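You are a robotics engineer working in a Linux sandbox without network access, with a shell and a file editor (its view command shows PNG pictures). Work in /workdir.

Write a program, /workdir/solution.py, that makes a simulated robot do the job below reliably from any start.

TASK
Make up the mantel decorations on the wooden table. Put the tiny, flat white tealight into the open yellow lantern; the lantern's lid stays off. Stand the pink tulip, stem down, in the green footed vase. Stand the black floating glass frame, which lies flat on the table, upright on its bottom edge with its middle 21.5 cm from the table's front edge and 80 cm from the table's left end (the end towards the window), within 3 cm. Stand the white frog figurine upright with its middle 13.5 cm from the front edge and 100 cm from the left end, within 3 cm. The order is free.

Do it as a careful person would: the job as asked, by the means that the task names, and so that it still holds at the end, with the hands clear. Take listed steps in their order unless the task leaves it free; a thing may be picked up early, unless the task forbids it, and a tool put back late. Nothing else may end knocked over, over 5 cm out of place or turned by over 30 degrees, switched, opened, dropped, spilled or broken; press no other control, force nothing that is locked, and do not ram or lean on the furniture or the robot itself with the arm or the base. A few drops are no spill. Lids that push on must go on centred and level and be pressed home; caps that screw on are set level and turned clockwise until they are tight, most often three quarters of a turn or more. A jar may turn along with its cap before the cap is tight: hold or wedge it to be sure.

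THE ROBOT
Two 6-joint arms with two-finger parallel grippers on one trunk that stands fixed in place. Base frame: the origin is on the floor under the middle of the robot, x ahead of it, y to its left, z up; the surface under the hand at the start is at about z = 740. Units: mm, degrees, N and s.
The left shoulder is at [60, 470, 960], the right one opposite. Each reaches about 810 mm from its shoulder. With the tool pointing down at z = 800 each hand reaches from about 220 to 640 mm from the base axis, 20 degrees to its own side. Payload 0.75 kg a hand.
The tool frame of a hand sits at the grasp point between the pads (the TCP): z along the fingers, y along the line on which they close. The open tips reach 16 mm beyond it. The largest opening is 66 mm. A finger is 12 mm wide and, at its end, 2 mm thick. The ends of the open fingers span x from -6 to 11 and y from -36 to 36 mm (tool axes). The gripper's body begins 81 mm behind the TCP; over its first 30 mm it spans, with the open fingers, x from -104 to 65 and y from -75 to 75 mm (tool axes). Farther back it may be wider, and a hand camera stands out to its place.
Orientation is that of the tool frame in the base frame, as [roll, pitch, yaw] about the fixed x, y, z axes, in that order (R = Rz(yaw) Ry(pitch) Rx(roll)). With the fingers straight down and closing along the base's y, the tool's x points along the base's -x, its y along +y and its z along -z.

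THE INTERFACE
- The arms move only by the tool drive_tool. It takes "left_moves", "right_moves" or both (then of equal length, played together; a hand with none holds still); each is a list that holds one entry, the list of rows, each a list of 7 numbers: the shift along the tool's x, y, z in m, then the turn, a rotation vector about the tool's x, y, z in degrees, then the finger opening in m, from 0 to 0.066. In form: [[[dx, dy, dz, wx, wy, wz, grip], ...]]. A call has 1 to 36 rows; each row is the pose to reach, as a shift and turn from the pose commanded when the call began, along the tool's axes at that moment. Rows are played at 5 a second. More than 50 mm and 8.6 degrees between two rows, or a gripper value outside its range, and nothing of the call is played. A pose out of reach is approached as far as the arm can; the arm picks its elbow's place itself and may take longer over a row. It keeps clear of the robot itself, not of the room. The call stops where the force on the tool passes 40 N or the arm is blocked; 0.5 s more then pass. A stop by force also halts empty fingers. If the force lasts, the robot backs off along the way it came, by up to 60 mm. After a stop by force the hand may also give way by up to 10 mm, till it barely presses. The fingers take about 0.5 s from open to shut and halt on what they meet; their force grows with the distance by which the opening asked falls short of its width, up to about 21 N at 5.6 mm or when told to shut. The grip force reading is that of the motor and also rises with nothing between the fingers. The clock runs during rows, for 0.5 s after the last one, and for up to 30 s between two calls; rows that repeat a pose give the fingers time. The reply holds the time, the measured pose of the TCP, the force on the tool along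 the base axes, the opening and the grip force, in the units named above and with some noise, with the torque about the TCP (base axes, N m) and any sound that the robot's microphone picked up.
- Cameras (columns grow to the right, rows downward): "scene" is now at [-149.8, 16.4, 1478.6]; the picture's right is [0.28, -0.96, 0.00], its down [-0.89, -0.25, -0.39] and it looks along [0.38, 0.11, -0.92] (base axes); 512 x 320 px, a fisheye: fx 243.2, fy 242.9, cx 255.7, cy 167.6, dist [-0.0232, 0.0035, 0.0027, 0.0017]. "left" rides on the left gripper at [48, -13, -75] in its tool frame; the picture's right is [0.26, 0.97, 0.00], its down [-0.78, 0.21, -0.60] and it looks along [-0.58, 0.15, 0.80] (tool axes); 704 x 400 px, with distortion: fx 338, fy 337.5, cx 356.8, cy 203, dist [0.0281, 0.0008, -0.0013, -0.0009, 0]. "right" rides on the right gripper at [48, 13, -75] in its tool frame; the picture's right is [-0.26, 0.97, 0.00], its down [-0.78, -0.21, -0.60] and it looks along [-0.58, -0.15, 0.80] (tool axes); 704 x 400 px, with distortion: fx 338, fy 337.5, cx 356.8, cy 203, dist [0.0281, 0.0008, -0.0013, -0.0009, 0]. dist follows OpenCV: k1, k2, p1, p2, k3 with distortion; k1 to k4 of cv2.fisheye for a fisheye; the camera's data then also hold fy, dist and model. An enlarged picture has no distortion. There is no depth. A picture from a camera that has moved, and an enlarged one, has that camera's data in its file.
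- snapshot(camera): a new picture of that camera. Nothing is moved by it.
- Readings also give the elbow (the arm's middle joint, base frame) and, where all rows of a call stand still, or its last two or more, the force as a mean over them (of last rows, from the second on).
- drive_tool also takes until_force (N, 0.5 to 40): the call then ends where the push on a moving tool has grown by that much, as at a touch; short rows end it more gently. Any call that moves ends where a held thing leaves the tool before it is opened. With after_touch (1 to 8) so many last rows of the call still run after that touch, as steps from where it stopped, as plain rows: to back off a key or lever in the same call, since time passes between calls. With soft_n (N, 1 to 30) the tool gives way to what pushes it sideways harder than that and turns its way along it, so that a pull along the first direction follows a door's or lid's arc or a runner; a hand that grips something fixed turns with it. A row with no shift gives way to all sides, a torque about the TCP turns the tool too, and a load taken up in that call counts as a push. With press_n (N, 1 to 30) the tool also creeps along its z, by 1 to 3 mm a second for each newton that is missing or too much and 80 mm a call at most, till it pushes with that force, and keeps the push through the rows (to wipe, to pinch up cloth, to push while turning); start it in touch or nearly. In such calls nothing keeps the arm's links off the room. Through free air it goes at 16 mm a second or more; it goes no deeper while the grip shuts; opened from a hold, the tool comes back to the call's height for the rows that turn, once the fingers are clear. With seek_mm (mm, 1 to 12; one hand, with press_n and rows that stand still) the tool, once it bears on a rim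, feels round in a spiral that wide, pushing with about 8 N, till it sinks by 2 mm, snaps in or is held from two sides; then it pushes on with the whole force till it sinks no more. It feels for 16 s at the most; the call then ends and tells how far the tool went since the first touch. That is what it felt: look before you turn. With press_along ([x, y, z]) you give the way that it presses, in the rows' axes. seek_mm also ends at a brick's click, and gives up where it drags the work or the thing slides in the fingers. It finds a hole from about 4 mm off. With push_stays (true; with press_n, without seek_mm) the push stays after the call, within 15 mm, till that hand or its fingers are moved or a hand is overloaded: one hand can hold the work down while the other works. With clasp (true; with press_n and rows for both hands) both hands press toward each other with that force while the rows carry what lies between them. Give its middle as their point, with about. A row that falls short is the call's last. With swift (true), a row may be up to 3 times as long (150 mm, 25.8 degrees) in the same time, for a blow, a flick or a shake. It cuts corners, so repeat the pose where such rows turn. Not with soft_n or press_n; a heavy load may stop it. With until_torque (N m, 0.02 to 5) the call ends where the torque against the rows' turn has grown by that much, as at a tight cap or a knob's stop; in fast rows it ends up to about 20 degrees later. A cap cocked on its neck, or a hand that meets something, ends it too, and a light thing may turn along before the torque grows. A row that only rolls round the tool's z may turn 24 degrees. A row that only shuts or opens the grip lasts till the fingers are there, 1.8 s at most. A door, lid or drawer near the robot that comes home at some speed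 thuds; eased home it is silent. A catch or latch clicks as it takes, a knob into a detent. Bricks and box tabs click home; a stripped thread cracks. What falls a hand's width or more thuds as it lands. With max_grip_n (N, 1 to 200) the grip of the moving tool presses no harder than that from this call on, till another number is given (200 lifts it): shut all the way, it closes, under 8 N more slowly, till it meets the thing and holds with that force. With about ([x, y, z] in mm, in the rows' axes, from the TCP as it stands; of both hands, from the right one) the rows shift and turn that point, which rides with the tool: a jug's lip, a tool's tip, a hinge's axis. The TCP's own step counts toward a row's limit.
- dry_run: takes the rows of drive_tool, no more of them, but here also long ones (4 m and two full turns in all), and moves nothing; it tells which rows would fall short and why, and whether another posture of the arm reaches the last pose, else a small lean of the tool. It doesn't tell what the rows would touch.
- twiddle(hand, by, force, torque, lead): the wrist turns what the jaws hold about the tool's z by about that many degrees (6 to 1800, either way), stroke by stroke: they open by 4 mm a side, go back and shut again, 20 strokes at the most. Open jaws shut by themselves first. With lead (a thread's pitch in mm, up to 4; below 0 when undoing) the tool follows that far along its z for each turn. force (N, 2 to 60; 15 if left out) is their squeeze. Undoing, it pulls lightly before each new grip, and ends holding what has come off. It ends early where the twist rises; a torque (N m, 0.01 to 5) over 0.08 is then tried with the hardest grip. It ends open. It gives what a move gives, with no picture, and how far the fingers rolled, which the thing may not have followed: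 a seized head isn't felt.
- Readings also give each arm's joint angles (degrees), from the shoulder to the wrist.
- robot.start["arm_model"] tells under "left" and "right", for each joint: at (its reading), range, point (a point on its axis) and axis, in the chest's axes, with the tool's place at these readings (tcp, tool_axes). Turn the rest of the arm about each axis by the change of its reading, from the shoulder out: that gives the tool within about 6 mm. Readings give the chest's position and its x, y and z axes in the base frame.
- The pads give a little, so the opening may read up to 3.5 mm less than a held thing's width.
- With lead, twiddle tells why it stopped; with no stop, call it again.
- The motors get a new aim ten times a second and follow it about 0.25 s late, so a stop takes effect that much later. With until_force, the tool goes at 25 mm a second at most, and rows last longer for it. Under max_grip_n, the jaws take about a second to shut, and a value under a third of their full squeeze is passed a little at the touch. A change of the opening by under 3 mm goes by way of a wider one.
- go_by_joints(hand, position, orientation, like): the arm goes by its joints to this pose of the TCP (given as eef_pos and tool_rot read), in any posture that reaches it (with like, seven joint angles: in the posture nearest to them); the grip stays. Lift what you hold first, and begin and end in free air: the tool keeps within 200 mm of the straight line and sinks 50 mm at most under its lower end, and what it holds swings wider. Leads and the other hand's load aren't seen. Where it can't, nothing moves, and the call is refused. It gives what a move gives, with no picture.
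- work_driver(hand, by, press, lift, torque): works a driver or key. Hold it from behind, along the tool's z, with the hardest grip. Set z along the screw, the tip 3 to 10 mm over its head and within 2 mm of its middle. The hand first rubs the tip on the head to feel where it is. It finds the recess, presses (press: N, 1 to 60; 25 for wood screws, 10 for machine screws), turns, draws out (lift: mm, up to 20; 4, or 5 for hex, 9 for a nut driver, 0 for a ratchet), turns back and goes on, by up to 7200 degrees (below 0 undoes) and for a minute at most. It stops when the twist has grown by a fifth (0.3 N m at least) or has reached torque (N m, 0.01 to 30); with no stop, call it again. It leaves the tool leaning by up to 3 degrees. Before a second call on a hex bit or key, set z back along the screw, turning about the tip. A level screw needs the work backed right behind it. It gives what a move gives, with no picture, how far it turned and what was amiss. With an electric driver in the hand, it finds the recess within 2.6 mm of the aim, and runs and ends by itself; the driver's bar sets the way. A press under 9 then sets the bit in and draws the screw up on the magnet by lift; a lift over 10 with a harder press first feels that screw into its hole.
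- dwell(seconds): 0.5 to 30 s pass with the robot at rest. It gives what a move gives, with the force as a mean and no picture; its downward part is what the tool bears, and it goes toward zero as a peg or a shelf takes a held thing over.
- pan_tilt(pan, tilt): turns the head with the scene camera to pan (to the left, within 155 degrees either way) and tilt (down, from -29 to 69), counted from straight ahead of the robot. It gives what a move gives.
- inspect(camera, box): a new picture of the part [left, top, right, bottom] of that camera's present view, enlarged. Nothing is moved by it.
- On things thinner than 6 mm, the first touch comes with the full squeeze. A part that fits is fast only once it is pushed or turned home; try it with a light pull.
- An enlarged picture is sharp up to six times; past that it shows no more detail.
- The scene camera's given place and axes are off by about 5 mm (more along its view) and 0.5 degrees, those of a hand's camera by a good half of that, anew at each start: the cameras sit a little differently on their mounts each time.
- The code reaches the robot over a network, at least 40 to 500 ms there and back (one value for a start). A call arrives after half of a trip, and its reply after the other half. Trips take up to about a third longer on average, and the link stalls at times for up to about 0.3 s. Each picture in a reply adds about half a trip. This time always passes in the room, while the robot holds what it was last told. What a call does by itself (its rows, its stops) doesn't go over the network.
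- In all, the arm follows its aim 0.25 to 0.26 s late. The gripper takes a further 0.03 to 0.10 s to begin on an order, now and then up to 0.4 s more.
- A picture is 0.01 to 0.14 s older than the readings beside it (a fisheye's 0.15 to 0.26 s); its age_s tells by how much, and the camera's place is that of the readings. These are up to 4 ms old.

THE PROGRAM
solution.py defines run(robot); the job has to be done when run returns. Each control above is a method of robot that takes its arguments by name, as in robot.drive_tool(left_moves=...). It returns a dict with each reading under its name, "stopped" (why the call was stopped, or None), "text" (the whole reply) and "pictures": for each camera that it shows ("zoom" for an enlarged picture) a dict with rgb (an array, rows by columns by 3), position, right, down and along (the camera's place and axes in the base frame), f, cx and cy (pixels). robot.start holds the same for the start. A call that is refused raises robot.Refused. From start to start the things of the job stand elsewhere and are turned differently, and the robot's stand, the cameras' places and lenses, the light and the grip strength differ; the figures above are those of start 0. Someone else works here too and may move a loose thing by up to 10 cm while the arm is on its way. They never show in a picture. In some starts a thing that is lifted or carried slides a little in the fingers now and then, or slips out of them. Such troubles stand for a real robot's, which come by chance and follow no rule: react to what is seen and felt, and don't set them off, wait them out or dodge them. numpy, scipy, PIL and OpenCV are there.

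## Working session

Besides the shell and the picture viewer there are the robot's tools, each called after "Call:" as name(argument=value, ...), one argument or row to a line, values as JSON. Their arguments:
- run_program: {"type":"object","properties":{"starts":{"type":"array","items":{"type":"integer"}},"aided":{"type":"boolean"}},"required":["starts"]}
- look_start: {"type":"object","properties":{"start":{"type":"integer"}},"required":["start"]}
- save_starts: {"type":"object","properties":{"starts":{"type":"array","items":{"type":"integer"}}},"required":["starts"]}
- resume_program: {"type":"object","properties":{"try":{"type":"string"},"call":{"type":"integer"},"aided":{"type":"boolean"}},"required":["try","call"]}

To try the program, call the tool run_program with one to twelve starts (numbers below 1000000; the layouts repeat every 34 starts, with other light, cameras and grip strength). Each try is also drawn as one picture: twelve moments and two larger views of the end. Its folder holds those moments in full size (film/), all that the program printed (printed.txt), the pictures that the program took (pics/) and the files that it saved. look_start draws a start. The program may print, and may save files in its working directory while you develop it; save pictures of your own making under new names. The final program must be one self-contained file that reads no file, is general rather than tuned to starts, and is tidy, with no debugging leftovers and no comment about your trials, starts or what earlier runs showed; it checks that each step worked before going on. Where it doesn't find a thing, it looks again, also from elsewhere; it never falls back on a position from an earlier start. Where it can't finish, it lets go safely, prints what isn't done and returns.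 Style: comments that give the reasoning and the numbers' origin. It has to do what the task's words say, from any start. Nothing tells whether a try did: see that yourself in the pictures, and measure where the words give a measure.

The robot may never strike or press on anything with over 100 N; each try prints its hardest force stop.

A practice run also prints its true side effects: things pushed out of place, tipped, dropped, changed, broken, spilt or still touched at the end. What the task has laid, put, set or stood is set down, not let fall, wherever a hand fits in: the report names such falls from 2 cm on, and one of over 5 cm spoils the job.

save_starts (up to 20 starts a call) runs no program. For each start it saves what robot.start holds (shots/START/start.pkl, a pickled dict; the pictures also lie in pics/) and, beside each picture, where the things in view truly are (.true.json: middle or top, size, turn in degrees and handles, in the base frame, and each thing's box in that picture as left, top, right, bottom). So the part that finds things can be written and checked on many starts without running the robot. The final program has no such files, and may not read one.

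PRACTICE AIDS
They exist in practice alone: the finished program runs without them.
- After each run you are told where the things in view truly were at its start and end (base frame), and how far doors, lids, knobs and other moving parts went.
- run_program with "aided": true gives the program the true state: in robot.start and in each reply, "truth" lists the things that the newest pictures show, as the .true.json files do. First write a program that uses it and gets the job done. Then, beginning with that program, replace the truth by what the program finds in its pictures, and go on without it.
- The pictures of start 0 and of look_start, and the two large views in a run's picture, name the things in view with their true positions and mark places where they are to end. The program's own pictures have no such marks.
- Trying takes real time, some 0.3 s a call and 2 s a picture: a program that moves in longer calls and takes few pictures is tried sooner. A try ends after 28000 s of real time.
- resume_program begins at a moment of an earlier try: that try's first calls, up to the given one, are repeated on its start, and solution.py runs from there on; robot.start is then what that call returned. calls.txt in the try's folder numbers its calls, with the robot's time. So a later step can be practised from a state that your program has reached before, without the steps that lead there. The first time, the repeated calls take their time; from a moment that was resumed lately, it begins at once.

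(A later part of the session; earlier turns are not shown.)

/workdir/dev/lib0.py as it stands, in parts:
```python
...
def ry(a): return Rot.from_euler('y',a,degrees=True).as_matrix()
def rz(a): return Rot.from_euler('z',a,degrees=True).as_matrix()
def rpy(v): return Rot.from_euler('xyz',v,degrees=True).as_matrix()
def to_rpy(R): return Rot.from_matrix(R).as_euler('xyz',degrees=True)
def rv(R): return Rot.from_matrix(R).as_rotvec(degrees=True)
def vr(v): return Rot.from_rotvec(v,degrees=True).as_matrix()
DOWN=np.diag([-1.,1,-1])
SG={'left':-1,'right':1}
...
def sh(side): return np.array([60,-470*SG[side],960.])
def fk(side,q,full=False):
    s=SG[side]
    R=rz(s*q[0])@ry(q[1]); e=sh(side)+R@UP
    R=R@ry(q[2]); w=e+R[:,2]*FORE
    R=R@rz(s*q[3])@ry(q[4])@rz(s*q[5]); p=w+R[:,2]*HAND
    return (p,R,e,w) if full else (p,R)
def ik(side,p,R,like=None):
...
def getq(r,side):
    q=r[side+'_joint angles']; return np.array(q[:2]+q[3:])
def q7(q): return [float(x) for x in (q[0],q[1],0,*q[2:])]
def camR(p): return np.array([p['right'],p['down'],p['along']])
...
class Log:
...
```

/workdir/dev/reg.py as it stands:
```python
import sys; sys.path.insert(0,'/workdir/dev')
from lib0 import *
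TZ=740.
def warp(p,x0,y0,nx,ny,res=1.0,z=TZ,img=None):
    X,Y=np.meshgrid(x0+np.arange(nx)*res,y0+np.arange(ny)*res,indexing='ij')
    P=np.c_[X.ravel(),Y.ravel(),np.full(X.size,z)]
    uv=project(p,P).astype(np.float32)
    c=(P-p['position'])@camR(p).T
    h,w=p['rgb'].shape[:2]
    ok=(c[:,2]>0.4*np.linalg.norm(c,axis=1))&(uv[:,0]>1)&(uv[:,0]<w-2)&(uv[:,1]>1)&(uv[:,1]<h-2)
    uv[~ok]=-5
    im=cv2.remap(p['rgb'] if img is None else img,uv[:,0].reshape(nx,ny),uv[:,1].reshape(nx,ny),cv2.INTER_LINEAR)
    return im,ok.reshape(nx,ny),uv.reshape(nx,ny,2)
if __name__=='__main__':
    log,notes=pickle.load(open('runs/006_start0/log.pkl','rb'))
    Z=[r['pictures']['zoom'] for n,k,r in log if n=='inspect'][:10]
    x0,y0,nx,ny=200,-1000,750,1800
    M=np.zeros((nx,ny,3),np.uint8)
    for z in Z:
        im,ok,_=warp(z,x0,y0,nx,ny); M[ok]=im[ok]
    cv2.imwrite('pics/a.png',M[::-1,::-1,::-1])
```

View /workdir/pics/a.png

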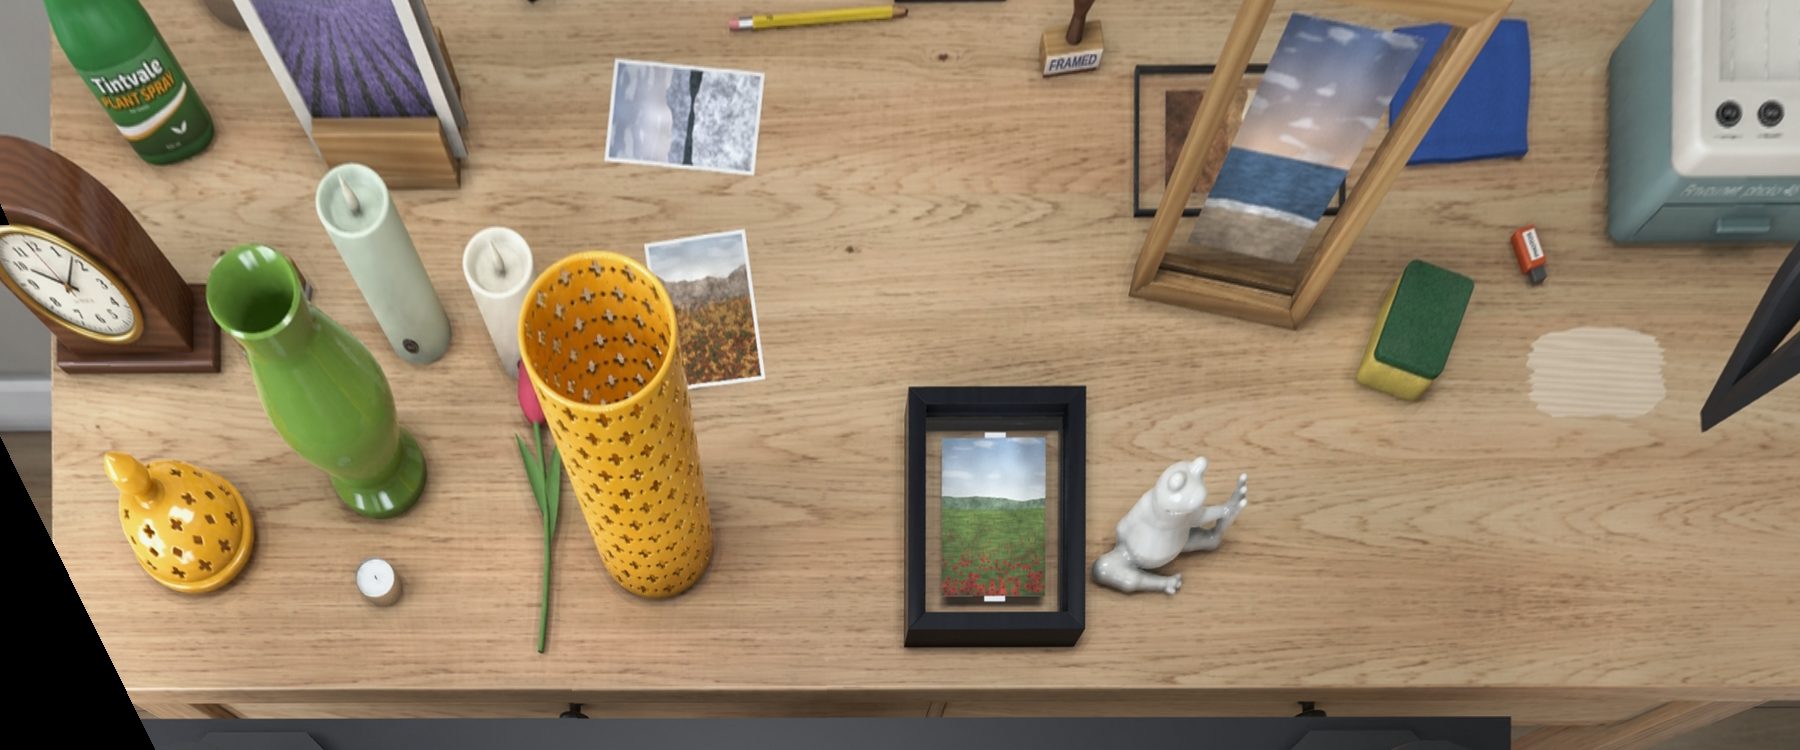

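```bash
cd /workdir; cat >> dev/reg.py <<'E'
E
cat > dev/reg2.py <<'E'
import sys,time; sys.path.insert(0,'/workdir/dev')
from reg import *
from scipy.optimize import least_squares
def feat(im,ok):
    g=np.log(im.astype(np.float32).mean(2)+8); m=ok.astype(np.float32)
    b=lambda s:cv2.GaussianBlur(g*m,(0,0),s)/(cv2.GaussianBlur(m,(0,0),s)+1e-4)
    d=(b(0.9)-b(4))*m
    return d/np.sqrt(cv2.GaussianBlur(d*d,(0,0),6)+0.008**2)
def moved(p,x):
    q=dict(p); D=vr(x[3:]); q['position']=p['position']+x[:3]
    for k in('right','down','along'): q[k]=D@p[k]
    return q
def register(p,F,x0,y0,verbose=False):
    nx,ny=F.shape
    free=(cv2.erode((p['rgb'].max(2)>75).astype(np.uint8),np.ones((7,7)))*255).astype(np.uint8)
    x=np.zeros(6)
    for it,(S,H,tol) in enumerate([(60,20,4),(12,16,2.),(4,14,1.2)]):
        q=moved(p,x)
        im,ok,uv=warp(q,x0,y0,nx,ny); ok&=cv2.remap(free,uv[...,0],uv[...,1],cv2.INTER_NEAREST)>0
        G=feat(im,ok); okb=cv2.blur(ok.astype(np.float32),(2*H+1,2*H+1))
        A=[];B=[];C=[]
        for i in range(H,nx-H,H):
            for j in range(H,ny-H,H):
                if okb[i,j]<0.9: continue
                a,b=max(i-H-S,0),max(j-H-S,0)
                c=cv2.matchTemplate(F[a:i+H+S+1,b:j+H+S+1],G[i-H:i+H+1,j-H:j+H+1],cv2.TM_CCOEFF_NORMED)
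                _,m,_,(v,u)=cv2.minMaxLoc(c)
                if m<0.45 or u==0 or v==0 or u==c.shape[0]-1 or v==c.shape[1]-1: continue
                du=0.5*(c[u-1,v]-c[u+1,v])/(c[u-1,v]-2*m+c[u+1,v]-1e-9); dv=0.5*(c[u,v-1]-c[u,v+1])/(c[u,v-1]-2*m+c[u,v+1]-1e-9)
                A.append([x0+a+u+H+du,y0+b+v+H+dv,TZ]); B.append([x0+i,y0+j,TZ]); C.append(m)
        A=np.array(A);B=np.array(B)
        if len(A)<8: return None,0,0
        Hm,inl=cv2.findHomography(B[:,:2],A[:,:2],cv2.RANSAC,tol,maxIters=3000)
        inl=inl.ravel()>0
        rays=(B-q['position'])@camR(q).T
        def res(x):
            c=moved(p,x); d=rays[inl]@camR(c); P=c['position']+d*((TZ-c['position'][2])/d[:,2])[:,None]
            return np.r_[(P-A[inl])[:,:2].ravel(),x[:3]/30,x[3:]/10]
        s=least_squares(res,x,loss='soft_l1',f_scale=0.5); x=s.x
        if verbose: print('   ',len(A),inl.sum(),np.round(np.sqrt(np.mean(s.fun**2)),2),np.round(x,1))
    return x,inl.sum(),np.sqrt(np.mean(s.fun**2))
def build(log):
    Z=[r['pictures']['zoom'] for n,k,r in log if n=='inspect'][:10]
    x0,y0,nx,ny=180,-900,750,1750
    M=np.zeros((nx,ny,3),np.uint8); OK=np.zeros((nx,ny),bool)
    for z in Z:
        im,ok,_=warp(z,x0,y0,nx,ny); M[ok]=im[ok]; OK|=ok
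    return feat(M,OK),x0,y0
if __name__=='__main__':
  for run in sys.argv[1:]:
    log,notes=pickle.load(open(run+'/log.pkl','rb'))
    F,x0,y0=build(log); out=[]
    for i,(n,k,r) in enumerate(log):
        if n in('drive_tool','go_by_joints'): last=r
        if n=='snapshot' and k['camera']!='scene':
            s=k['camera']; p=r['pictures'][s]; t=time.time()
            x,m,e=register(p,F,x0,y0)
            if x is None: print(s,'fail'); continue
            tcp=np.array(last[s+'_eef_pos']); dt=p['position']+x[:3]+vr(x[3:])@(tcp-p['position'])-tcp
            R=rpy(last[s+'_tool_rot'])
            print(s,np.round(getq(last,s)),'n',m,'e %.2f'%e,'dTCP',np.round(dt,1),'rot',np.round(x[3:],1),'in tool',np.round(R.T@x[3:],1),'%.1fs'%(time.time()-t))
            out.append((s,last,p,x,m,e))
    pickle.dump(out,open(run+'/reg.pkl','wb'))
E
python3 dev/reg2.py runs/006_start0 runs/006_start1
```

```text
right [32. -2. 95.  0. 88. 32.] n 876 e 0.52 dTCP [18.  -9.8  5.3] rot [-1.5 -1.3  4.8] in tool [ 1.6 -1.3 -4.7] 3.1s
right [ 29.  12. 102.   0.  66.  29.] n 537 e 0.32 dTCP [19.5 -9.1  3.5] rot [-1.4 -1.1  5.2] in tool [ 1.5 -1.1 -5.2] 2.7s
right [40. 27. 93.  0. 60. 40.] n 322 e 0.24 dTCP [19.5 -6.7  1.6] rot [-1.  -1.1  5.5] in tool [ 1.1 -1.2 -5.4] 2.1s
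right [ 36.  36.  78.  -0.  67. -54.] n 283 e 0.35 dTCP [15.3 -5.   4.7] rot [-1.2 -0.6  5.2] in tool [ 0.7  1.2 -5.2] 1.9s
right [ 36.  35.  75.   0.  74. -54.] n 324 e 0.37 dTCP [15.8 -5.5  5.3] rot [-1.  -0.5  5.2] in tool [ 0.7  1.2 -5.1] 1.9s
right [ 48.  15. 104. -51.  42.  -9.] n 827 e 0.44 dTCP [15.1 -2.4  8.5] rot [-3.5 -0.7  4.5] in tool [ 0.8 -0.5 -5.6] 3.1s
right [  62.   36.   99. -110.   70.   47.] n 97 e 0.27 dTCP [10.5  5.   9.3] rot [-4.4 -0.7  1.9] in tool [ 0.8 -1.8 -4.4] 2.6s
right [ 50.  11. 104. -29.  51.  65.] n 690 e 0.35 dTCP [18.6 -4.6  7. ] rot [-2.8 -1.4  4.9] in tool [ 0.2 -1.5 -5.6] 3.0s
right [ 10. -14. 132.  -0.  63.  10.] n 648 e 0.43 dTCP [ 17.4 -13.4   3.6] rot [-1.7 -0.7  5.3] in tool [ 1.8 -0.7 -5.3] 2.7s
right [  7.   3. 113.   0.  65.  46.] n 660 e 0.59 dTCP [ 18.9 -15.9   3.5] rot [-1.9 -0.6  5.4] in tool [ 1.1 -1.7 -5.4] 2.4s
left [ 14. -16. 103.   0.  93.  14.] n 530 e 0.63 dTCP [8.4 4.9 7.6] rot [ 2.9  0.1 -2.7] in tool [-3.   0.1  2.7] 3.3s
left [33.  9. 80.  0. 92. 32.] n 504 e 0.53 dTCP [11.3  1.8  8.6] rot [ 2.9 -0.8 -2.7] in tool [-2.9 -0.8  2.7] 2.7s
left [ 43.   9.  81.   0.  92. -16.] n 982 e 0.54 dTCP [14.5  2.1  7.9] rot [ 2.9 -1.3 -2.7] in tool [-2.7  1.9  2.7] 3.2s
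left [ 14.  -8. 114.  -9.  47.  18.] n 269 e 0.36 dTCP [11.2 -0.3  3.3] rot [ 4.   0.1 -3.2] in tool [-2.   0.1  4.7] 2.3s
left [10.  7. 89. -0. 84. 50.] n 340 e 0.55 dTCP [ 9.5  1.  10.9] rot [ 2.6  0.4 -3.3] in tool [-2.3 -1.4  3.2] 2.4s
left [ 35. -10.  96.   0.  96.  35.] n 730 e 0.52 dTCP [10.8  4.1  8.6] rot [ 2.8 -1.  -2.6] in tool [-2.9 -1.1  2.5] 3.4s
left fail
left fail
left fail
right [44. -3. 97.  0. 88. 44.] n 797 e 0.64 dTCP [-8.5 17.6 -9.7] rot [-0.2 -2.3  4.1] in tool [ 0.2 -2.4 -4.1] 3.2s
right [ 39.   9. 105.   0.  66.  39.] n 509 e 0.43 dTCP [-11.8  19.   -6.2] rot [-0.3 -2.3  5. ] in tool [ 0.3 -2.3 -5. ] 2.6s
right [49. 27. 93.  0. 60. 48.] n 350 e 0.29 dTCP [-13.   16.9  -4.4] rot [ 0.1 -2.3  5.1] in tool [-0.  -2.4 -5.1] 2.2s
right [ 44.  35.  81.   0.  66. -46.] n 238 e 0.36 dTCP [-18.8  22.2  -7.7] rot [-0.2 -2.9  4.9] in tool [ 2.9  0.2 -4.9] 2.0s
right [ 44.  34.  77.   0.  73. -46.] n 288 e 0.40 dTCP [-18.6  22.   -9.8] rot [-0.2 -2.9  4.7] in tool [ 3.1  0.3 -4.6] 2.1s
right [ 58.  17. 102. -52.  49.  -2.] n 773 e 0.44 dTCP [-21.4  28.8  -8.2] rot [-1.6 -1.5  5.4] in tool [ 1.7 -2.5 -5. ] 3.1s
right [  70.   40.   91. -102.   75.   42.] n 78 e 0.23 dTCP [-26.2  28.8  -8.6] rot [-3.7 -0.3  3.9] in tool [ 0.4 -3.8 -3.8] 2.3s
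right [ 60.  13. 101. -32.  57.  75.] n 613 e 0.46 dTCP [-15.4  23.1  -1.6] rot [-1.2 -2.   5.4] in tool [-1.6 -2.2 -5.2] 2.3s
right [ 25. -21. 138.   0.  64.  25.] n 535 e 0.51 dTCP [-6.9 20.7 -6.7] rot [-0.8 -2.2  5.3] in tool [ 0.9 -2.3 -5.2] 2.6s
right [ 17.  -4. 121.   0.  64.  57.] n 529 e 0.60 dTCP [-12.1  17.6  -7.7] rot [-1.2 -1.8  5.1] in tool [-0.2 -2.2 -5.1] 2.2s
left [ 14. -16. 104.   0.  93.  14.] n 583 e 0.78 dTCP [-11.4  -2.8  -7.7] rot [-2.4  0.8 -1.2] in tool [2.4 0.8 1.3] 2.9s
left [33.  8. 80.  0. 92. 33.] n 618 e 0.57 dTCP [-13.9   1.8  -9.8] rot [-2.1  1.5 -1.1] in tool [2.1 1.5 1.1] 2.7s
left [ 43.   9.  81.  -0.  92. -17.] n 906 e 0.56 dTCP [-13.7  -1.4 -10.9] rot [-2.   2.  -0.9] in tool [ 2.7 -0.7  1. ] 3.1s
left [ 14.  -8. 114.  -9.  47.  18.] n 391 e 0.40 dTCP [-14.9  -0.3  -4.5] rot [-1.5  0.9 -0.7] in tool [ 1.7  0.9 -0.1] 2.7s
left [10.  8. 89. -0. 84. 50.] n 318 e 1.02 dTCP [-13.9  -2.2 -13.2] rot [-1.6  0.2 -0.7] in tool [1.1 1.2 0.7] 2.7s
left [ 35. -10.  96.   0.  96.  35.] n 678 e 0.79 dTCP [-11.1  -1.5  -9.7] rot [-2.   1.5 -1.1] in tool [2.  1.5 1.2] 3.8s
left fail
left fail
left fail
```

```bash
cd /workdir; python3 - <<'E'
import re
s=open('dev/reg2.py').read()
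s=s.replace("return x,inl.sum(),np.sqrt(np.mean(s.fun**2))","register.last=(rays[inl],A[inl])\n    return x,inl.sum(),np.sqrt(np.mean(s.fun**2))")
s=s.replace("out.append((s,last,p,x,m,e))","out.append((s,last,p,x,m,e,register.last))")
s=s.replace("pickle.dump(out,","pickle.dump((out,[r['pictures']['zoom'] for n,k,r in log if n=='inspect'][0]),")
open('dev/reg2.py','w').write(s)
E
python3 dev/reg2.py runs/006_start0 runs/006_start1 >/dev/null
cat > dev/fit.py <<'E'
import sys; sys.path.insert(0,'/workdir/dev')
from reg2 import *
np.set_printoptions(linewidth=200,suppress=True,precision=2)
def axes(side,q):
    s=SG[side]; R1=rz(s*q[0]); p,R,e,w=fk(side,q,True); Rf=R1@ry(q[1]+q[2])
    ax=[np.array([0,0,s*1.]),R1[:,1],R1[:,1],s*Rf[:,2],(Rf@rz(s*q[3]))[:,1],s*R[:,2]]
    return ax,[sh(side),sh(side),e,w,w,w]
def grav(side,q):
    p,R,e,w=fk(side,q,True); ax,pt=axes(side,q)
    ms=[(0.8,sh(side)+0.7*(e-sh(side)),1),(0.32,e+0.35*(w-e),2),(0.41,e+0.84*(w-e),3),(0.115,w+R[:,2]*40,4),(0.6,w+R@[-25,0,110],5)]
    return np.array([sum(ax[j]@np.cross((c-pt[j])/1000,[0,0,-9.81*m]) for m,c,l in ms if l>=j) for j in range(6)])
for run in sys.argv[1:]:
  out,sc=pickle.load(open(run+'/reg.pkl','rb'))
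  rng=np.random.default_rng(0); D=[]
  for s,last,p,x,m,e,(rays,A) in out:
    i=rng.permutation(len(A))[:60]; R=rpy(last[s+'_tool_rot']); t=np.array(last[s+'_eef_pos']); q=ik(s,t,R,getq(last,s))
    if q is None: q=getq(last,s)
    D.append((s,q,R.T@(p['position']-t),camR(p)@R,rays[i],A[i]-sc['position'],grav(s,q)))
  for flex in (0,1):
    def res(x,show=False):
        o=[x[:3]/[4,4,5],x[3:6]/0.4]
        for k in range(2):
            a=x[6+18*k:24+18*k]; o+=[a[:6]/3,a[6:9]/2,a[9:12]/0.25,a[12:]/(1 if flex else 1e-3)]
        Rs=vr(x[3:6]); ps=sc['position']+x[:3]
        for n,(s,q,cp,cR,rays,sr,g) in enumerate(D):
            k=0 if s=='left' else 1; a=x[6+18*k:24+18*k]; e=x[42+6*n:48+6*n]
            t,R=fk(s,q+a[:6]+a[12:]*g+e)
            c=t+R@(cp+a[6:9]); d=rays@cR@(R@vr(a[9:12])).T
            P=c+d*((TZ-c[2])/d[:,2])[:,None]; d=sr@Rs.T; Q=ps+d*((TZ-ps[2])/d[:,2])[:,None]
            o+=[(P-Q)[:,:2].ravel()/0.5,e/0.2]
            if show: print(s,np.round(q),'e',e,'dt',t-fk(s,q+a[:6]+a[12:]*g)[0],'rms %.2f'%np.sqrt(np.mean((P-Q)[:,:2]**2)),g[1:5])
        return np.concatenate(o)
    r=least_squares(res,np.zeros(42+6*len(D)),max_nfev=8); x=r.x
    print(run,'flex',flex,'cost',r.cost,'scene',x[:6]); print(x[6:24]); print(x[24:42]); 
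    if flex: res(x,True)
E
time python3 dev/fit.py runs/006_start0 runs/006_start1
```

```text
runs/006_start0 flex 0 cost 262.41323318529584 scene [-3.61 -0.26 -5.66  0.4   0.43  0.  ]
[ 1.3   0.47 -0.75 -2.93  1.62 -1.82  0.69  1.51 -3.75 -0.   -0.01 -0.01  0.    0.    0.   -0.    0.   -0.  ]
[ 0.67 -0.2   0.16 -1.47 -0.05 -3.91 -2.95  0.06  0.82 -0.07 -0.2  -0.04 -0.    0.    0.    0.    0.    0.  ]
runs/006_start0 flex 1 cost 259.9330643719437 scene [-3.92  0.1  -5.27  0.4   0.43 -0.  ]
[ 1.24  0.24 -1.06 -2.94  1.65 -1.88  0.71  1.53 -3.59  0.01 -0.   -0.01  0.    0.04  0.08 -0.09  0.11 -0.  ]
[ 0.69 -0.51 -0.05 -1.5   0.08 -3.92 -3.15  0.12  1.2  -0.06 -0.29 -0.04 -0.    0.05  0.05  0.78  0.41  0.33]
right [32. -2. 95. -0. 88. 32.] e [-0.03  0.03 -0.06 -0.01  0.16 -0.02] dt [-0.12 -0.37  0.14] rms 0.23 [4.54 3.55 0.08 0.11]
right [ 29.  12. 102.  -0.  66.  29.] e [ 0.01 -0.03  0.01  0.04  0.14 -0.04] dt [-0.56 -0.15  0.12] rms 0.20 [5.64 3.28 0.07 0.13]
right [40. 27. 93. -0. 60. 40.] e [ 0.02  0.11 -0.05  0.13 -0.07 -0.07] dt [-0.08  0.6  -0.65] rms 0.09 [6.82 3.06 0.08 0.1 ]
right [ 36.  36.  78.  -0.  67. -54.] e [ 0.06 -0.02 -0.04  0.07  0.06  0.13] dt [-0.43  0.63  0.35] rms 0.28 [ 7.63  3.21 -0.11  0.07]
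right [ 36.  35.  75.  -0.  74. -55.] e [ 0.02 -0.06  0.08  0.11 -0.07  0.02] dt [-0.35  0.39  0.15] rms 0.19 [ 7.63  3.3  -0.11  0.05]
right [ 47.  15. 104. -51.  42.  -9.] e [-0.12  0.01 -0.03  0.18 -0.22 -0.15] dt [ 0.51  0.03 -0.17] rms 0.25 [6.1  3.41 0.23 0.16]
right [  62.   36.   99. -110.   70.   47.] e [ 0.04 -0.08 -0.16  0.12 -0.03  0.02] dt [-0.01  0.62  1.32] rms 0.21 [ 7.31  2.9   0.38 -0.51]
right [ 50.  11. 104. -30.  51.  65.] e [ 0.06  0.08 -0.14 -0.03 -0.   -0.05] dt [0.22 0.88 0.19] rms 0.28 [5.66 3.42 0.33 0.17]
right [ 10. -13. 132.  -0.  63.  10.] e [ 0.06 -0.1   0.18 -0.25  0.11  0.13] dt [-1.26 -0.75 -0.37] rms 0.22 [2.93 3.17 0.02 0.13]
right [  7.   3. 113.   0.  65.  46.] e [-0.11  0.06  0.2  -0.35 -0.08  0.  ] dt [-0.7  -1.86 -1.27] rms 0.29 [4.67 3.2  0.1  0.1 ]
left [ 14. -16. 103.   0.  93.  14.] e [ 0.05 -0.03  0.05  0.02  0.04  0.04] dt [-0.43 -0.22 -0.11] rms 0.27 [3.13 3.58 0.04 0.13]
left [33.  9. 80. -0. 92. 33.] e [-0.03  0.01 -0.06  0.06 -0.01 -0.01] dt [ 0.21 -0.1   0.23] rms 0.25 [5.62 3.56 0.08 0.12]
left [ 43.   9.  81.   0.  92. -16.] e [-0.13  0.11 -0.15 -0.01  0.1  -0.09] dt [0.9  0.46 0.05] rms 0.22 [ 5.63  3.57 -0.04  0.12]
left [ 14.  -8. 114.  -9.  47.  18.] e [ 0.1  -0.04  0.12 -0.14 -0.    0.06] dt [-0.55 -0.2  -0.4 ] rms 0.31 [4.1  3.76 0.1  0.43]
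left [11.  7. 90. -0. 84. 50.] e [ 0.06 -0.13  0.06  0.   -0.08  0.02] dt [-0.19 -0.41  0.55] rms 0.28 [5.42 3.51 0.12 0.09]
left [ 35. -10.  96.   0.  96.  36.] e [-0.04  0.09 -0.03  0.06 -0.04 -0.01] dt [ 0.36 -0.22 -0.35] rms 0.32 [3.65 3.53 0.08 0.1 ]
runs/006_start1 flex 0 cost 282.8607187579356 scene [ 0.31 -1.7  12.99 -0.63 -0.63  0.09]
[-0.76  0.11  0.17  2.42 -0.77 -1.45 -1.68  1.82  1.88  0.1  -0.01 -0.01  0.    0.   -0.   -0.    0.    0.  ]
[ 0.95  0.13  0.07 -2.6  -1.93 -2.94 -3.12  1.64 -0.45  0.01  0.12 -0.05  0.   -0.   -0.    0.    0.    0.  ]
runs/006_start1 flex 1 cost 282.01388486729877 scene [ 0.28 -1.68 12.88 -0.63 -0.63  0.11]
[-0.76  0.07  0.95  2.44 -0.89 -1.44 -1.49  1.92  1.88  0.09 -0.01 -0.01  0.    0.   -0.21 -0.29  0.61  0.01]
[ 0.98  0.18  0.08 -2.6  -1.91 -2.93 -3.11  1.64 -0.33  0.01  0.11 -0.05  0.   -0.01 -0.02  0.11  0.13  0.53]
right [44. -3. 97.  0. 88. 44.] e [-0.   -0.02  0.02  0.08  0.05 -0.07] dt [-0.39 -0.   -0.05] rms 0.19 [4.36 3.54 0.1  0.09]
right [ 39.   9. 105.   0.  66.  39.] e [-0.03 -0.03 -0.03  0.07  0.05 -0.07] dt [0.02 0.01 0.39] rms 0.23 [5.35 3.25 0.08 0.11]
right [49. 27. 93.  0. 60. 48.] e [-0.19 -0.12  0.13  0.    0.05 -0.1 ] dt [ 0.61 -1.53  0.34] rms 0.14 [6.8  3.04 0.09 0.08]
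right [ 44.  35.  81.  -0.  65. -46.] e [ 0.06 -0.03 -0.05 -0.06  0.04  0.15] dt [-0.08  0.42  0.54] rms 0.23 [ 7.53  3.2  -0.1   0.09]
right [ 44.  34.  77.   0.  73. -46.] e [ 0.14  0.02 -0.02 -0.13 -0.06  0.16] dt [-0.32  0.72 -0.1 ] rms 0.28 [ 7.54  3.3  -0.1   0.06]
right [ 58.  17. 102. -52.  49.  -2.] e [-0.16 -0.05  0.12  0.21 -0.2  -0.02] dt [ 0.29 -0.8  -0.66] rms 0.34 [6.23 3.39 0.29 0.1 ]
right [  71.   40.   91. -102.   75.   42.] e [-0.1   0.09 -0.    0.03 -0.01 -0.12] dt [ 0.8  -0.65 -0.91] rms 0.23 [ 7.63  2.96  0.46 -0.47]
right [ 60.  13. 101. -32.  57.  75.] e [ 0.11  0.16 -0.03 -0.3   0.15  0.12] dt [-0.01  0.05 -0.71] rms 0.24 [5.82 3.37 0.38 0.1 ]
right [ 25. -21. 138.  -0.  64.  25.] e [ 0.17  0.05 -0.16  0.01 -0.09  0.05] dt [0.83 1.2  0.6 ] rms 0.26 [2.2  3.2  0.06 0.13]
right [ 17.  -4. 121.   0.  63.  57.] e [ 0.   -0.07  0.03  0.08  0.02 -0.11] dt [-0.29  0.18  0.22] rms 0.21 [3.93 3.14 0.11 0.07]
left [ 14. -16. 104.   0.  93.  14.] e [ 0.02 -0.14  0.09  0.09  0.1   0.04] dt [-1.01 -0.18  0.22] rms 0.25 [3.1  3.58 0.04 0.13]
left [33.  8. 80. -0. 92. 33.] e [-0.13 -0.13  0.03  0.02  0.1  -0.12] dt [-0.09  1.09  0.75] rms 0.29 [5.59 3.56 0.08 0.12]
left [ 43.   9.  81.  -0.  92. -17.] e [-0.1   0.12 -0.02  0.04 -0.06  0.09] dt [ 0.74  0.09 -0.72] rms 0.21 [ 5.62  3.57 -0.04  0.12]
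left [ 14.  -9. 114.  -9.  47.  18.] e [ 0.24  0.08 -0.11 -0.03  0.06  0.04] dt [ 0.09 -1.6   0.08] rms 0.34 [4.05 3.76 0.11 0.43]
left [10.  8. 89. -0. 84. 50.] e [ 0.13 -0.05  0.09 -0.11 -0.15  0.02] dt [-0.02 -0.55 -0.16] rms 0.34 [5.44 3.51 0.11 0.09]
left [ 35. -10.  96.   0.  96.  35.] e [-0.16  0.12 -0.08 -0.   -0.05 -0.08] dt [ 1.08  0.29 -0.22] rms 0.29 [3.61 3.54 0.08 0.1 ]
real	0m26.190s
user	0m28.947s
sys	0m0.312s
```

```bash
cd /workdir; cat > dev/t2.py <<'E'
def run(robot):
    rb=Log(robot); cmd={}; notes=[]
    rng=np.random.default_rng(1)
    def joints(side,q):
        p,R=fk(side,q)
        r=rb.go_by_joints(hand=side,position=[float(x) for x in p],orientation=[float(x) for x in to_rpy(R)],like=q7(q))
        cmd[side]=q; notes.append((side,q.copy(),r,'j')); return r
    def jm(side,q,n,tag):
        q0=cmd[side]; p0,R0=fk(side,q0); rows=[]
        for t in np.arange(1,n+1)/n:
            p,R=fk(side,q0+(q-q0)*t); rows.append([float(x) for x in (*(R0.T@(p-p0)/1000),*rv(R0.T@R),0.066)])
        r=rb.drive_tool(**{side+'_moves':[rows]}); cmd[side]=q; notes.append((side,q.copy(),r,tag))
        if r['stopped']: print(r['stopped'])
    park=np.array([0,-40,110,0,110,0.])
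    try:
        for s in SG: joints(s,park)
        for side,poses in [('right',[((330,-400,950),DOWN),((400,-200,900),DOWN),((500,-150,900),rz(90)@DOWN),((470,-100,1000),ry(-90)@rz(90)@DOWN),((250,-300,920),DOWN),((300,-400,1150),DOWN)]),('left',[((300,450,1100),DOWN),((480,250,1080),DOWN),((450,450,1150),ry(-70)@DOWN)])]:
            for p,R in poses:
                q=ik(side,np.array(p,float),R,cmd[side]); joints(side,q)
                for k in range(5):
                    sg=rng.choice([-1,1],6)
                    jm(side,q+sg*3,3,'a'); jm(side,q-sg*1,3,'b')
                    r=rb.dwell(seconds=0.5); notes.append((side,cmd[side].copy(),r,'d'))
                    for m in (1,2,3): jm(side,q-sg*1+sg*m*np.array([.4,1,.7,.6,.5,.5]),1,'s')
            joints(side,park)
    finally:
        pickle.dump(notes,open('notes.pkl','wb'))
E
cat dev/lib0.py dev/t2.py > solution.py
```

```text
(no output)
```

Call:
run_program(
  starts=[0,7],
)

```text
start 0: the program ran to its end; ended at 287 s after 283 calls; force stops 0; side effects: none; picture: runs/007_start0/film.png
truly, at the start (base frame, mm): tealight middle [350.0, 417.0, 748.0], turned -89.0 degrees; ceramic lantern middle [393.0, 147.0, 848.0], turned 119.0 degrees; silk tulip middle [416.0, 259.0, 751.0], turned -90.0 degrees; footed vase middle [462.0, 419.0, 828.0], turned 161.0 degrees; floating frame middle [404.0, -180.0, 755.0], turned 90.0 degrees; framing table top [575.0, -150.0, 740.0], turned -90.0 degrees; frog figurine middle [375.0, -340.0, 790.0], turned -90.0 degrees; glazed poppy photo middle [403.0, -180.0, 756.0], turned 90.0 degrees; floating frame pane middle [403.0, -180.0, 754.0], turned 90.0 degrees
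truly, at the end (base frame, mm): tealight middle [350.0, 417.0, 748.0], turned -89.0 degrees; ceramic lantern middle [393.0, 147.0, 848.0], turned 119.0 degrees; silk tulip middle [416.0, 259.0, 751.0], turned -90.0 degrees; footed vase middle [462.0, 419.0, 828.0], turned 161.0 degrees; floating frame middle [404.0, -180.0, 755.0], turned 90.0 degrees; framing table top [575.0, -150.0, 740.0], turned -90.0 degrees; frog figurine middle [375.0, -340.0, 790.0], turned -90.0 degrees; lantern lid middle [400.0, 600.0, 790.0], turned -90.0 degrees
truly, parts that move: right framing table drawer slides from 0 (shut) to 685 (open) mm: 0 at the start, 0 to 0 on the way, 0 at the end; green candle key slides from 0 (shut) to 2 (open) mm: -0 at the start, -0 to -0 on the way, -0 at the end

start 7: the program ran to its end; ended at 301 s after 283 calls; force stops 0; side effects: none; picture: runs/007_start7/film.png
truly, at the start (base frame, mm): tealight middle [349.0, 359.0, 748.0], turned -6.0 degrees; ceramic lantern middle [447.0, 154.0, 848.0], turned 4.0 degrees; silk tulip middle [466.0, 259.0, 751.0], turned -90.0 degrees; footed vase middle [522.0, 428.0, 828.0], turned -106.0 degrees; floating frame middle [454.0, -180.0, 755.0], turned 90.0 degrees; framing table top [625.0, -150.0, 740.0], turned -90.0 degrees; frog figurine middle [432.0, -444.0, 790.0], turned -90.0 degrees; glazed poppy photo middle [453.0, -180.0, 756.0], turned 90.0 degrees; floating frame pane middle [453.0, -180.0, 754.0], turned 90.0 degrees
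truly, at the end (base frame, mm): tealight middle [349.0, 359.0, 748.0], turned -6.0 degrees; ceramic lantern middle [447.0, 154.0, 848.0], turned 4.0 degrees; silk tulip middle [466.0, 259.0, 751.0], turned -90.0 degrees; footed vase middle [522.0, 428.0, 828.0], turned -106.0 degrees; floating frame middle [454.0, -180.0, 755.0], turned 90.0 degrees; framing table top [625.0, -150.0, 740.0], turned -90.0 degrees; frog figurine middle [432.0, -444.0, 790.0], turned -90.0 degrees
truly, parts that move: green candle key slides from 0 (shut) to 2 (open) mm: -0 at the start, -0 to -0 on the way, -0 at the end
```

```bash
cd /workdir; cat > dev/fr.py <<'E'
import sys; sys.path.insert(0,'/workdir/dev')
from lib0 import *
np.set_printoptions(linewidth=200,suppress=True,precision=2)
def axes(side,q):
    s=SG[side]; R1=rz(s*q[0]); p,R,e,w=fk(side,q,True); Rf=R1@ry(q[1]+q[2])
    ax=[np.array([0,0,s*1.]),R1[:,1],R1[:,1],s*Rf[:,2],(Rf@rz(s*q[3]))[:,1],s*R[:,2]]
    return ax,[sh(side),sh(side),e,w,w,w]
def grav(side,q):
    p,R,e,w=fk(side,q,True); ax,pt=axes(side,q)
    ms=[(0.8,sh(side)+0.7*(e-sh(side)),1),(0.32,e+0.35*(w-e),2),(0.41,e+0.84*(w-e),3),(0.115,w+R[:,2]*40,4),(0.6,w+R@[-25,0,110],5)]
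    return np.array([sum(ax[j]@np.cross((c-pt[j])/1000,[0,0,-9.81*m]) for m,c,l in ms if l>=j) for j in range(6)])
def jtf(side,q,F,T):
    p,R=fk(side,q); ax,pt=axes(side,q)
    return np.array([ax[j]@(np.cross((p-pt[j])/1000,F)+T) for j in range(6)])
if __name__=='__main__':
  for run in sys.argv[1:]:
    N=pickle.load(open(run+'/notes.pkl','rb')); rows=[]; prev={}
    for side,qc,r,tag in N:
        q=ik(side,np.array(r[side+'_eef_pos']),rpy(r[side+'_tool_rot']),getq(r,side))
        q=(q+getq(r,side))/2
        d=np.sign(qc-prev.get(side,qc)); prev[side]=qc
        rows.append((side,tag,qc,q,d,grav(side,q),jtf(side,q,np.array(r[side+'_wrist_force']),np.array(r[side+'_ft_torque']))))
    if run==sys.argv[1]:
      for x in rows[64:84]: print(x[0],x[1],x[3]-x[2],x[4],x[6],x[5][1:5])
    for side in SG:
      print(run,side)
      for j in range(6):
        B=[x for x in rows if x[0]==side and x[1]=='b']
        y=np.array([(x[3]-x[2])[j] for x in B]); d=np.array([x[4][j] for x in B]); g=np.array([x[5][j] for x in B])
        A=np.c_[np.ones(len(y)),g,d,d*abs(g)]
        if j in(0,): A=A[:,[0,2]]
        c=np.linalg.lstsq(A,y,rcond=None)[0]
        B=[x for x in rows if x[0]==side]
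        y2=np.array([(x[3]-x[2])[j] for x in B]); A2=np.c_[np.ones(len(y2)),[x[5][j] for x in B],[x[6][j] for x in B]]
        c2=np.linalg.lstsq(A2,y2,rcond=None)[0]
        print(j,'edge',np.round(c,3),'rms %.2f'%np.std(y-A@c),'| from wrench',np.round(c2,3),'rms %.2f of %.2f'%(np.std(y2-A2@c2),np.std(y2)))
E
python3 dev/fr.py runs/007_start0 runs/007_start7
```

```text
right j [ 0.08  0.22  0.95 -0.08 -0.27  0.29] [-1.  1. -1.  1.  1. -1.] [ 0.03  3.05  6.86 -0.11  4.71 -0.04] [ 8.35  3.48 -0.12  0.08]
right a [-0.03  0.48  0.59  0.25  0.39 -0.32] [-1.  1. -1. -1. -1.  1.] [ 0.29  2.68  6.39  0.27  5.09 -0.06] [ 8.58  3.52 -0.08  0.11]
right b [-0.12  2.99 -0.06 -0.26 -0.38  0.24] [ 1. -1.  1.  1.  1. -1.] [ 0.2  -1.53 -6.71  0.01 -5.81 -0.01] [ 8.4   3.43 -0.13  0.04]
right d [-0.04  2.91  0.07 -0.27 -0.31  0.27] [0. 0. 0. 0. 0. 0.] [-0.1  -1.14 -6.3  -0.09 -5.6   0.02] [ 8.4   3.43 -0.13  0.04]
right s [ 0.25  1.92  0.22  0.11  0.41 -0.12] [-1.  1. -1. -1. -1.  1.] [ 0.21  3.43  4.49  0.13  2.25 -0.01] [ 8.41  3.44 -0.12  0.04]
right s [ 0.04  0.93  0.51  0.32  0.56 -0.35] [-1.  1. -1. -1. -1.  1.] [ 0.6   2.91  5.9   0.28  4.38 -0.03] [ 8.42  3.45 -0.12  0.05]
right s [ 0.07  0.32  0.67  0.25  0.44 -0.34] [-1.  1. -1. -1. -1.  1.] [0.02 2.17 6.24 0.13 5.1  0.01] [ 8.46  3.46 -0.11  0.06]
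right a [ 0.18  0.3   0.73 -0.38 -0.34  0.02] [-1.  1. -1.  1.  1.  1.] [-0.32  0.11  2.57 -0.3   2.41 -0.06] [ 8.51  3.46 -0.14  0.05]
right b [-0.11  2.76  0.1  -0.01  0.17  0.28] [ 1. -1.  1. -1. -1. -1.] [-0.02 -1.39 -6.99 -0.   -5.68  0.03] [ 8.41  3.45 -0.11  0.06]
right d [-0.05  2.7   0.23 -0.09  0.05  0.3 ] [0. 0. 0. 0. 0. 0.] [ 0.05 -1.28 -6.47  0.1  -5.24  0.04] [ 8.41  3.45 -0.11  0.06]
right s [ 0.09  1.71  0.91 -0.18 -0.43 -0.2 ] [-1.  1. -1.  1.  1.  1.] [0.47 2.23 1.9  0.14 0.46 0.02] [ 8.41  3.45 -0.11  0.06]
right s [ 0.19  0.67  0.92 -0.27 -0.14 -0.3 ] [-1.  1. -1.  1.  1.  1.] [ 0.28  3.34  6.46  0.01  4.18 -0.02] [ 8.41  3.46 -0.12  0.06]
right s [ 0.18  0.05  1.27 -0.16 -0.54 -0.12] [-1.  1. -1.  1.  1.  1.] [ 0.61  2.76  6.79  0.08  4.86 -0.05] [ 8.44  3.46 -0.12  0.06]
right a [ 0.24  2.76  0.11 -0.27 -0.47  0.27] [-1. -1.  1.  1.  1. -1.] [ 0.32 -0.79 -5.87  0.17 -5.32  0.04] [ 8.24  3.4  -0.15  0.02]
right b [-0.22  0.2   1.01  0.22  0.15 -0.22] [ 1.  1. -1. -1. -1.  1.] [-0.29  1.92  6.15  0.01  5.16 -0.04] [ 8.42  3.49 -0.11  0.08]
right d [-0.21  0.31  0.8   0.13  0.11 -0.2 ] [0. 0. 0. 0. 0. 0.] [-0.05  2.12  6.09  0.1   4.96 -0.04] [ 8.43  3.49 -0.11  0.09]
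right s [ 0.19  1.31  0.1  -0.47 -0.34  0.3 ] [-1. -1.  1.  1.  1. -1.] [ 0.24 -1.81 -3.45 -0.02 -2.62 -0.04] [ 8.43  3.49 -0.11  0.08]
right s [ 0.18  2.31 -0.22 -0.32 -0.18  0.3 ] [-1. -1.  1.  1.  1. -1.] [ 0.43 -1.66 -5.59  0.1  -4.71  0.03] [ 8.41  3.47 -0.12  0.07]
right s [ 0.18  2.84  0.17 -0.09 -0.46  0.18] [-1. -1.  1.  1.  1. -1.] [ 0.07 -0.91 -6.58 -0.02 -5.8   0.03] [ 8.36  3.46 -0.13  0.06]
right a [ 0.16  3.07  0.72 -0.17 -0.07 -0.19] [-1. -1. -1.  1.  1.  1.] [ 0.25  4.41  2.22 -0.1  -0.43 -0.04] [ 8.37  3.51 -0.15  0.08]
runs/007_start0 left
0 edge [-0.02 -0.24] rms 0.14 | from wrench [-0.    0.    0.23] rms 0.20 of 0.23
1 edge [ 0.27  0.14 -0.55 -0.1 ] rms 0.10 | from wrench [0.27 0.13 0.11] rms 0.83 of 0.91
2 edge [ 1.11 -0.17 -0.2  -0.07] rms 0.20 | from wrench [ 0.85 -0.12  0.11] rms 0.24 of 0.50
3 edge [ 0.04  1.3  -0.01 -3.96] rms 0.23 | from wrench [0.05 0.36 0.17] rms 0.55 of 0.55
4 edge [-0.11  0.51 -0.3   0.1 ] rms 0.17 | from wrench [-0.08  0.45  0.04] rms 0.24 of 0.30
5 edge [ -0.15   9.09  -0.36 131.07] rms 0.34 | from wrench [-0.04 -1.19  5.56] rms 0.53 of 0.59
runs/007_start0 right
0 edge [ 0.05 -0.19] rms 0.08 | from wrench [0.03 0.   0.09] rms 0.18 of 0.19
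1 edge [ 0.2   0.16 -0.53 -0.1 ] rms 0.11 | from wrench [0.24 0.13 0.2 ] rms 0.84 of 0.99
2 edge [ 0.63 -0.08  0.65 -0.34] rms 0.16 | from wrench [-0.38  0.22  0.1 ] rms 0.23 of 0.45
3 edge [-0.02  0.69 -0.19 -0.2 ] rms 0.15 | from wrench [-0.02  0.75  0.14] rms 0.21 of 0.25
4 edge [-0.06  0.51 -0.31  0.07] rms 0.16 | from wrench [-0.02  0.28  0.01] rms 0.30 of 0.30
5 edge [ 0.04  1.53 -0.2   0.69] rms 0.14 | from wrench [-0.01  0.76  1.37] rms 0.22 of 0.23
runs/007_start7 left
0 edge [-0.04 -0.18] rms 0.11 | from wrench [-0.03  0.    0.14] rms 0.19 of 0.20
1 edge [ 0.13  0.17 -0.38 -0.08] rms 0.15 | from wrench [0.14 0.16 0.17] rms 0.68 of 0.82
2 edge [-0.19  0.14 -0.48  0.02] rms 0.23 | from wrench [ 0.45 -0.02  0.08] rms 0.29 of 0.39
3 edge [ 0.15 -3.89 -0.17 -4.17] rms 0.47 | from wrench [ 0.07 -0.54  0.62] rms 0.65 of 0.66
4 edge [ 0.03  0.3  -0.34  0.1 ] rms 0.09 | from wrench [-0.    0.32  0.09] rms 0.23 of 0.31
5 edge [  0.12  19.08  -0.87 250.89] rms 0.44 | from wrench [-0.04  9.59  4.69] rms 0.66 of 0.70
runs/007_start7 right
0 edge [ 0.02 -0.26] rms 0.14 | from wrench [0.01 0.   0.13] rms 0.24 of 0.25
1 edge [ 0.18  0.15 -0.55 -0.09] rms 0.15 | from wrench [0.24 0.12 0.14] rms 0.85 of 0.95
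2 edge [-1.08  0.47  0.11 -0.19] rms 0.24 | from wrench [-1.67  0.63  0.12] rms 0.25 of 0.55
3 edge [-0.02  0.54 -0.23 -0.15] rms 0.15 | from wrench [-0.03  0.78  0.14] rms 0.24 of 0.27
4 edge [-0.04  0.2  -0.25 -0.18] rms 0.20 | from wrench [-0.03  0.25 -0.01] rms 0.31 of 0.31
5 edge [-0.02  1.12 -0.15 -0.12] rms 0.20 | from wrench [-0.03  0.62  1.19] rms 0.24 of 0.25
```

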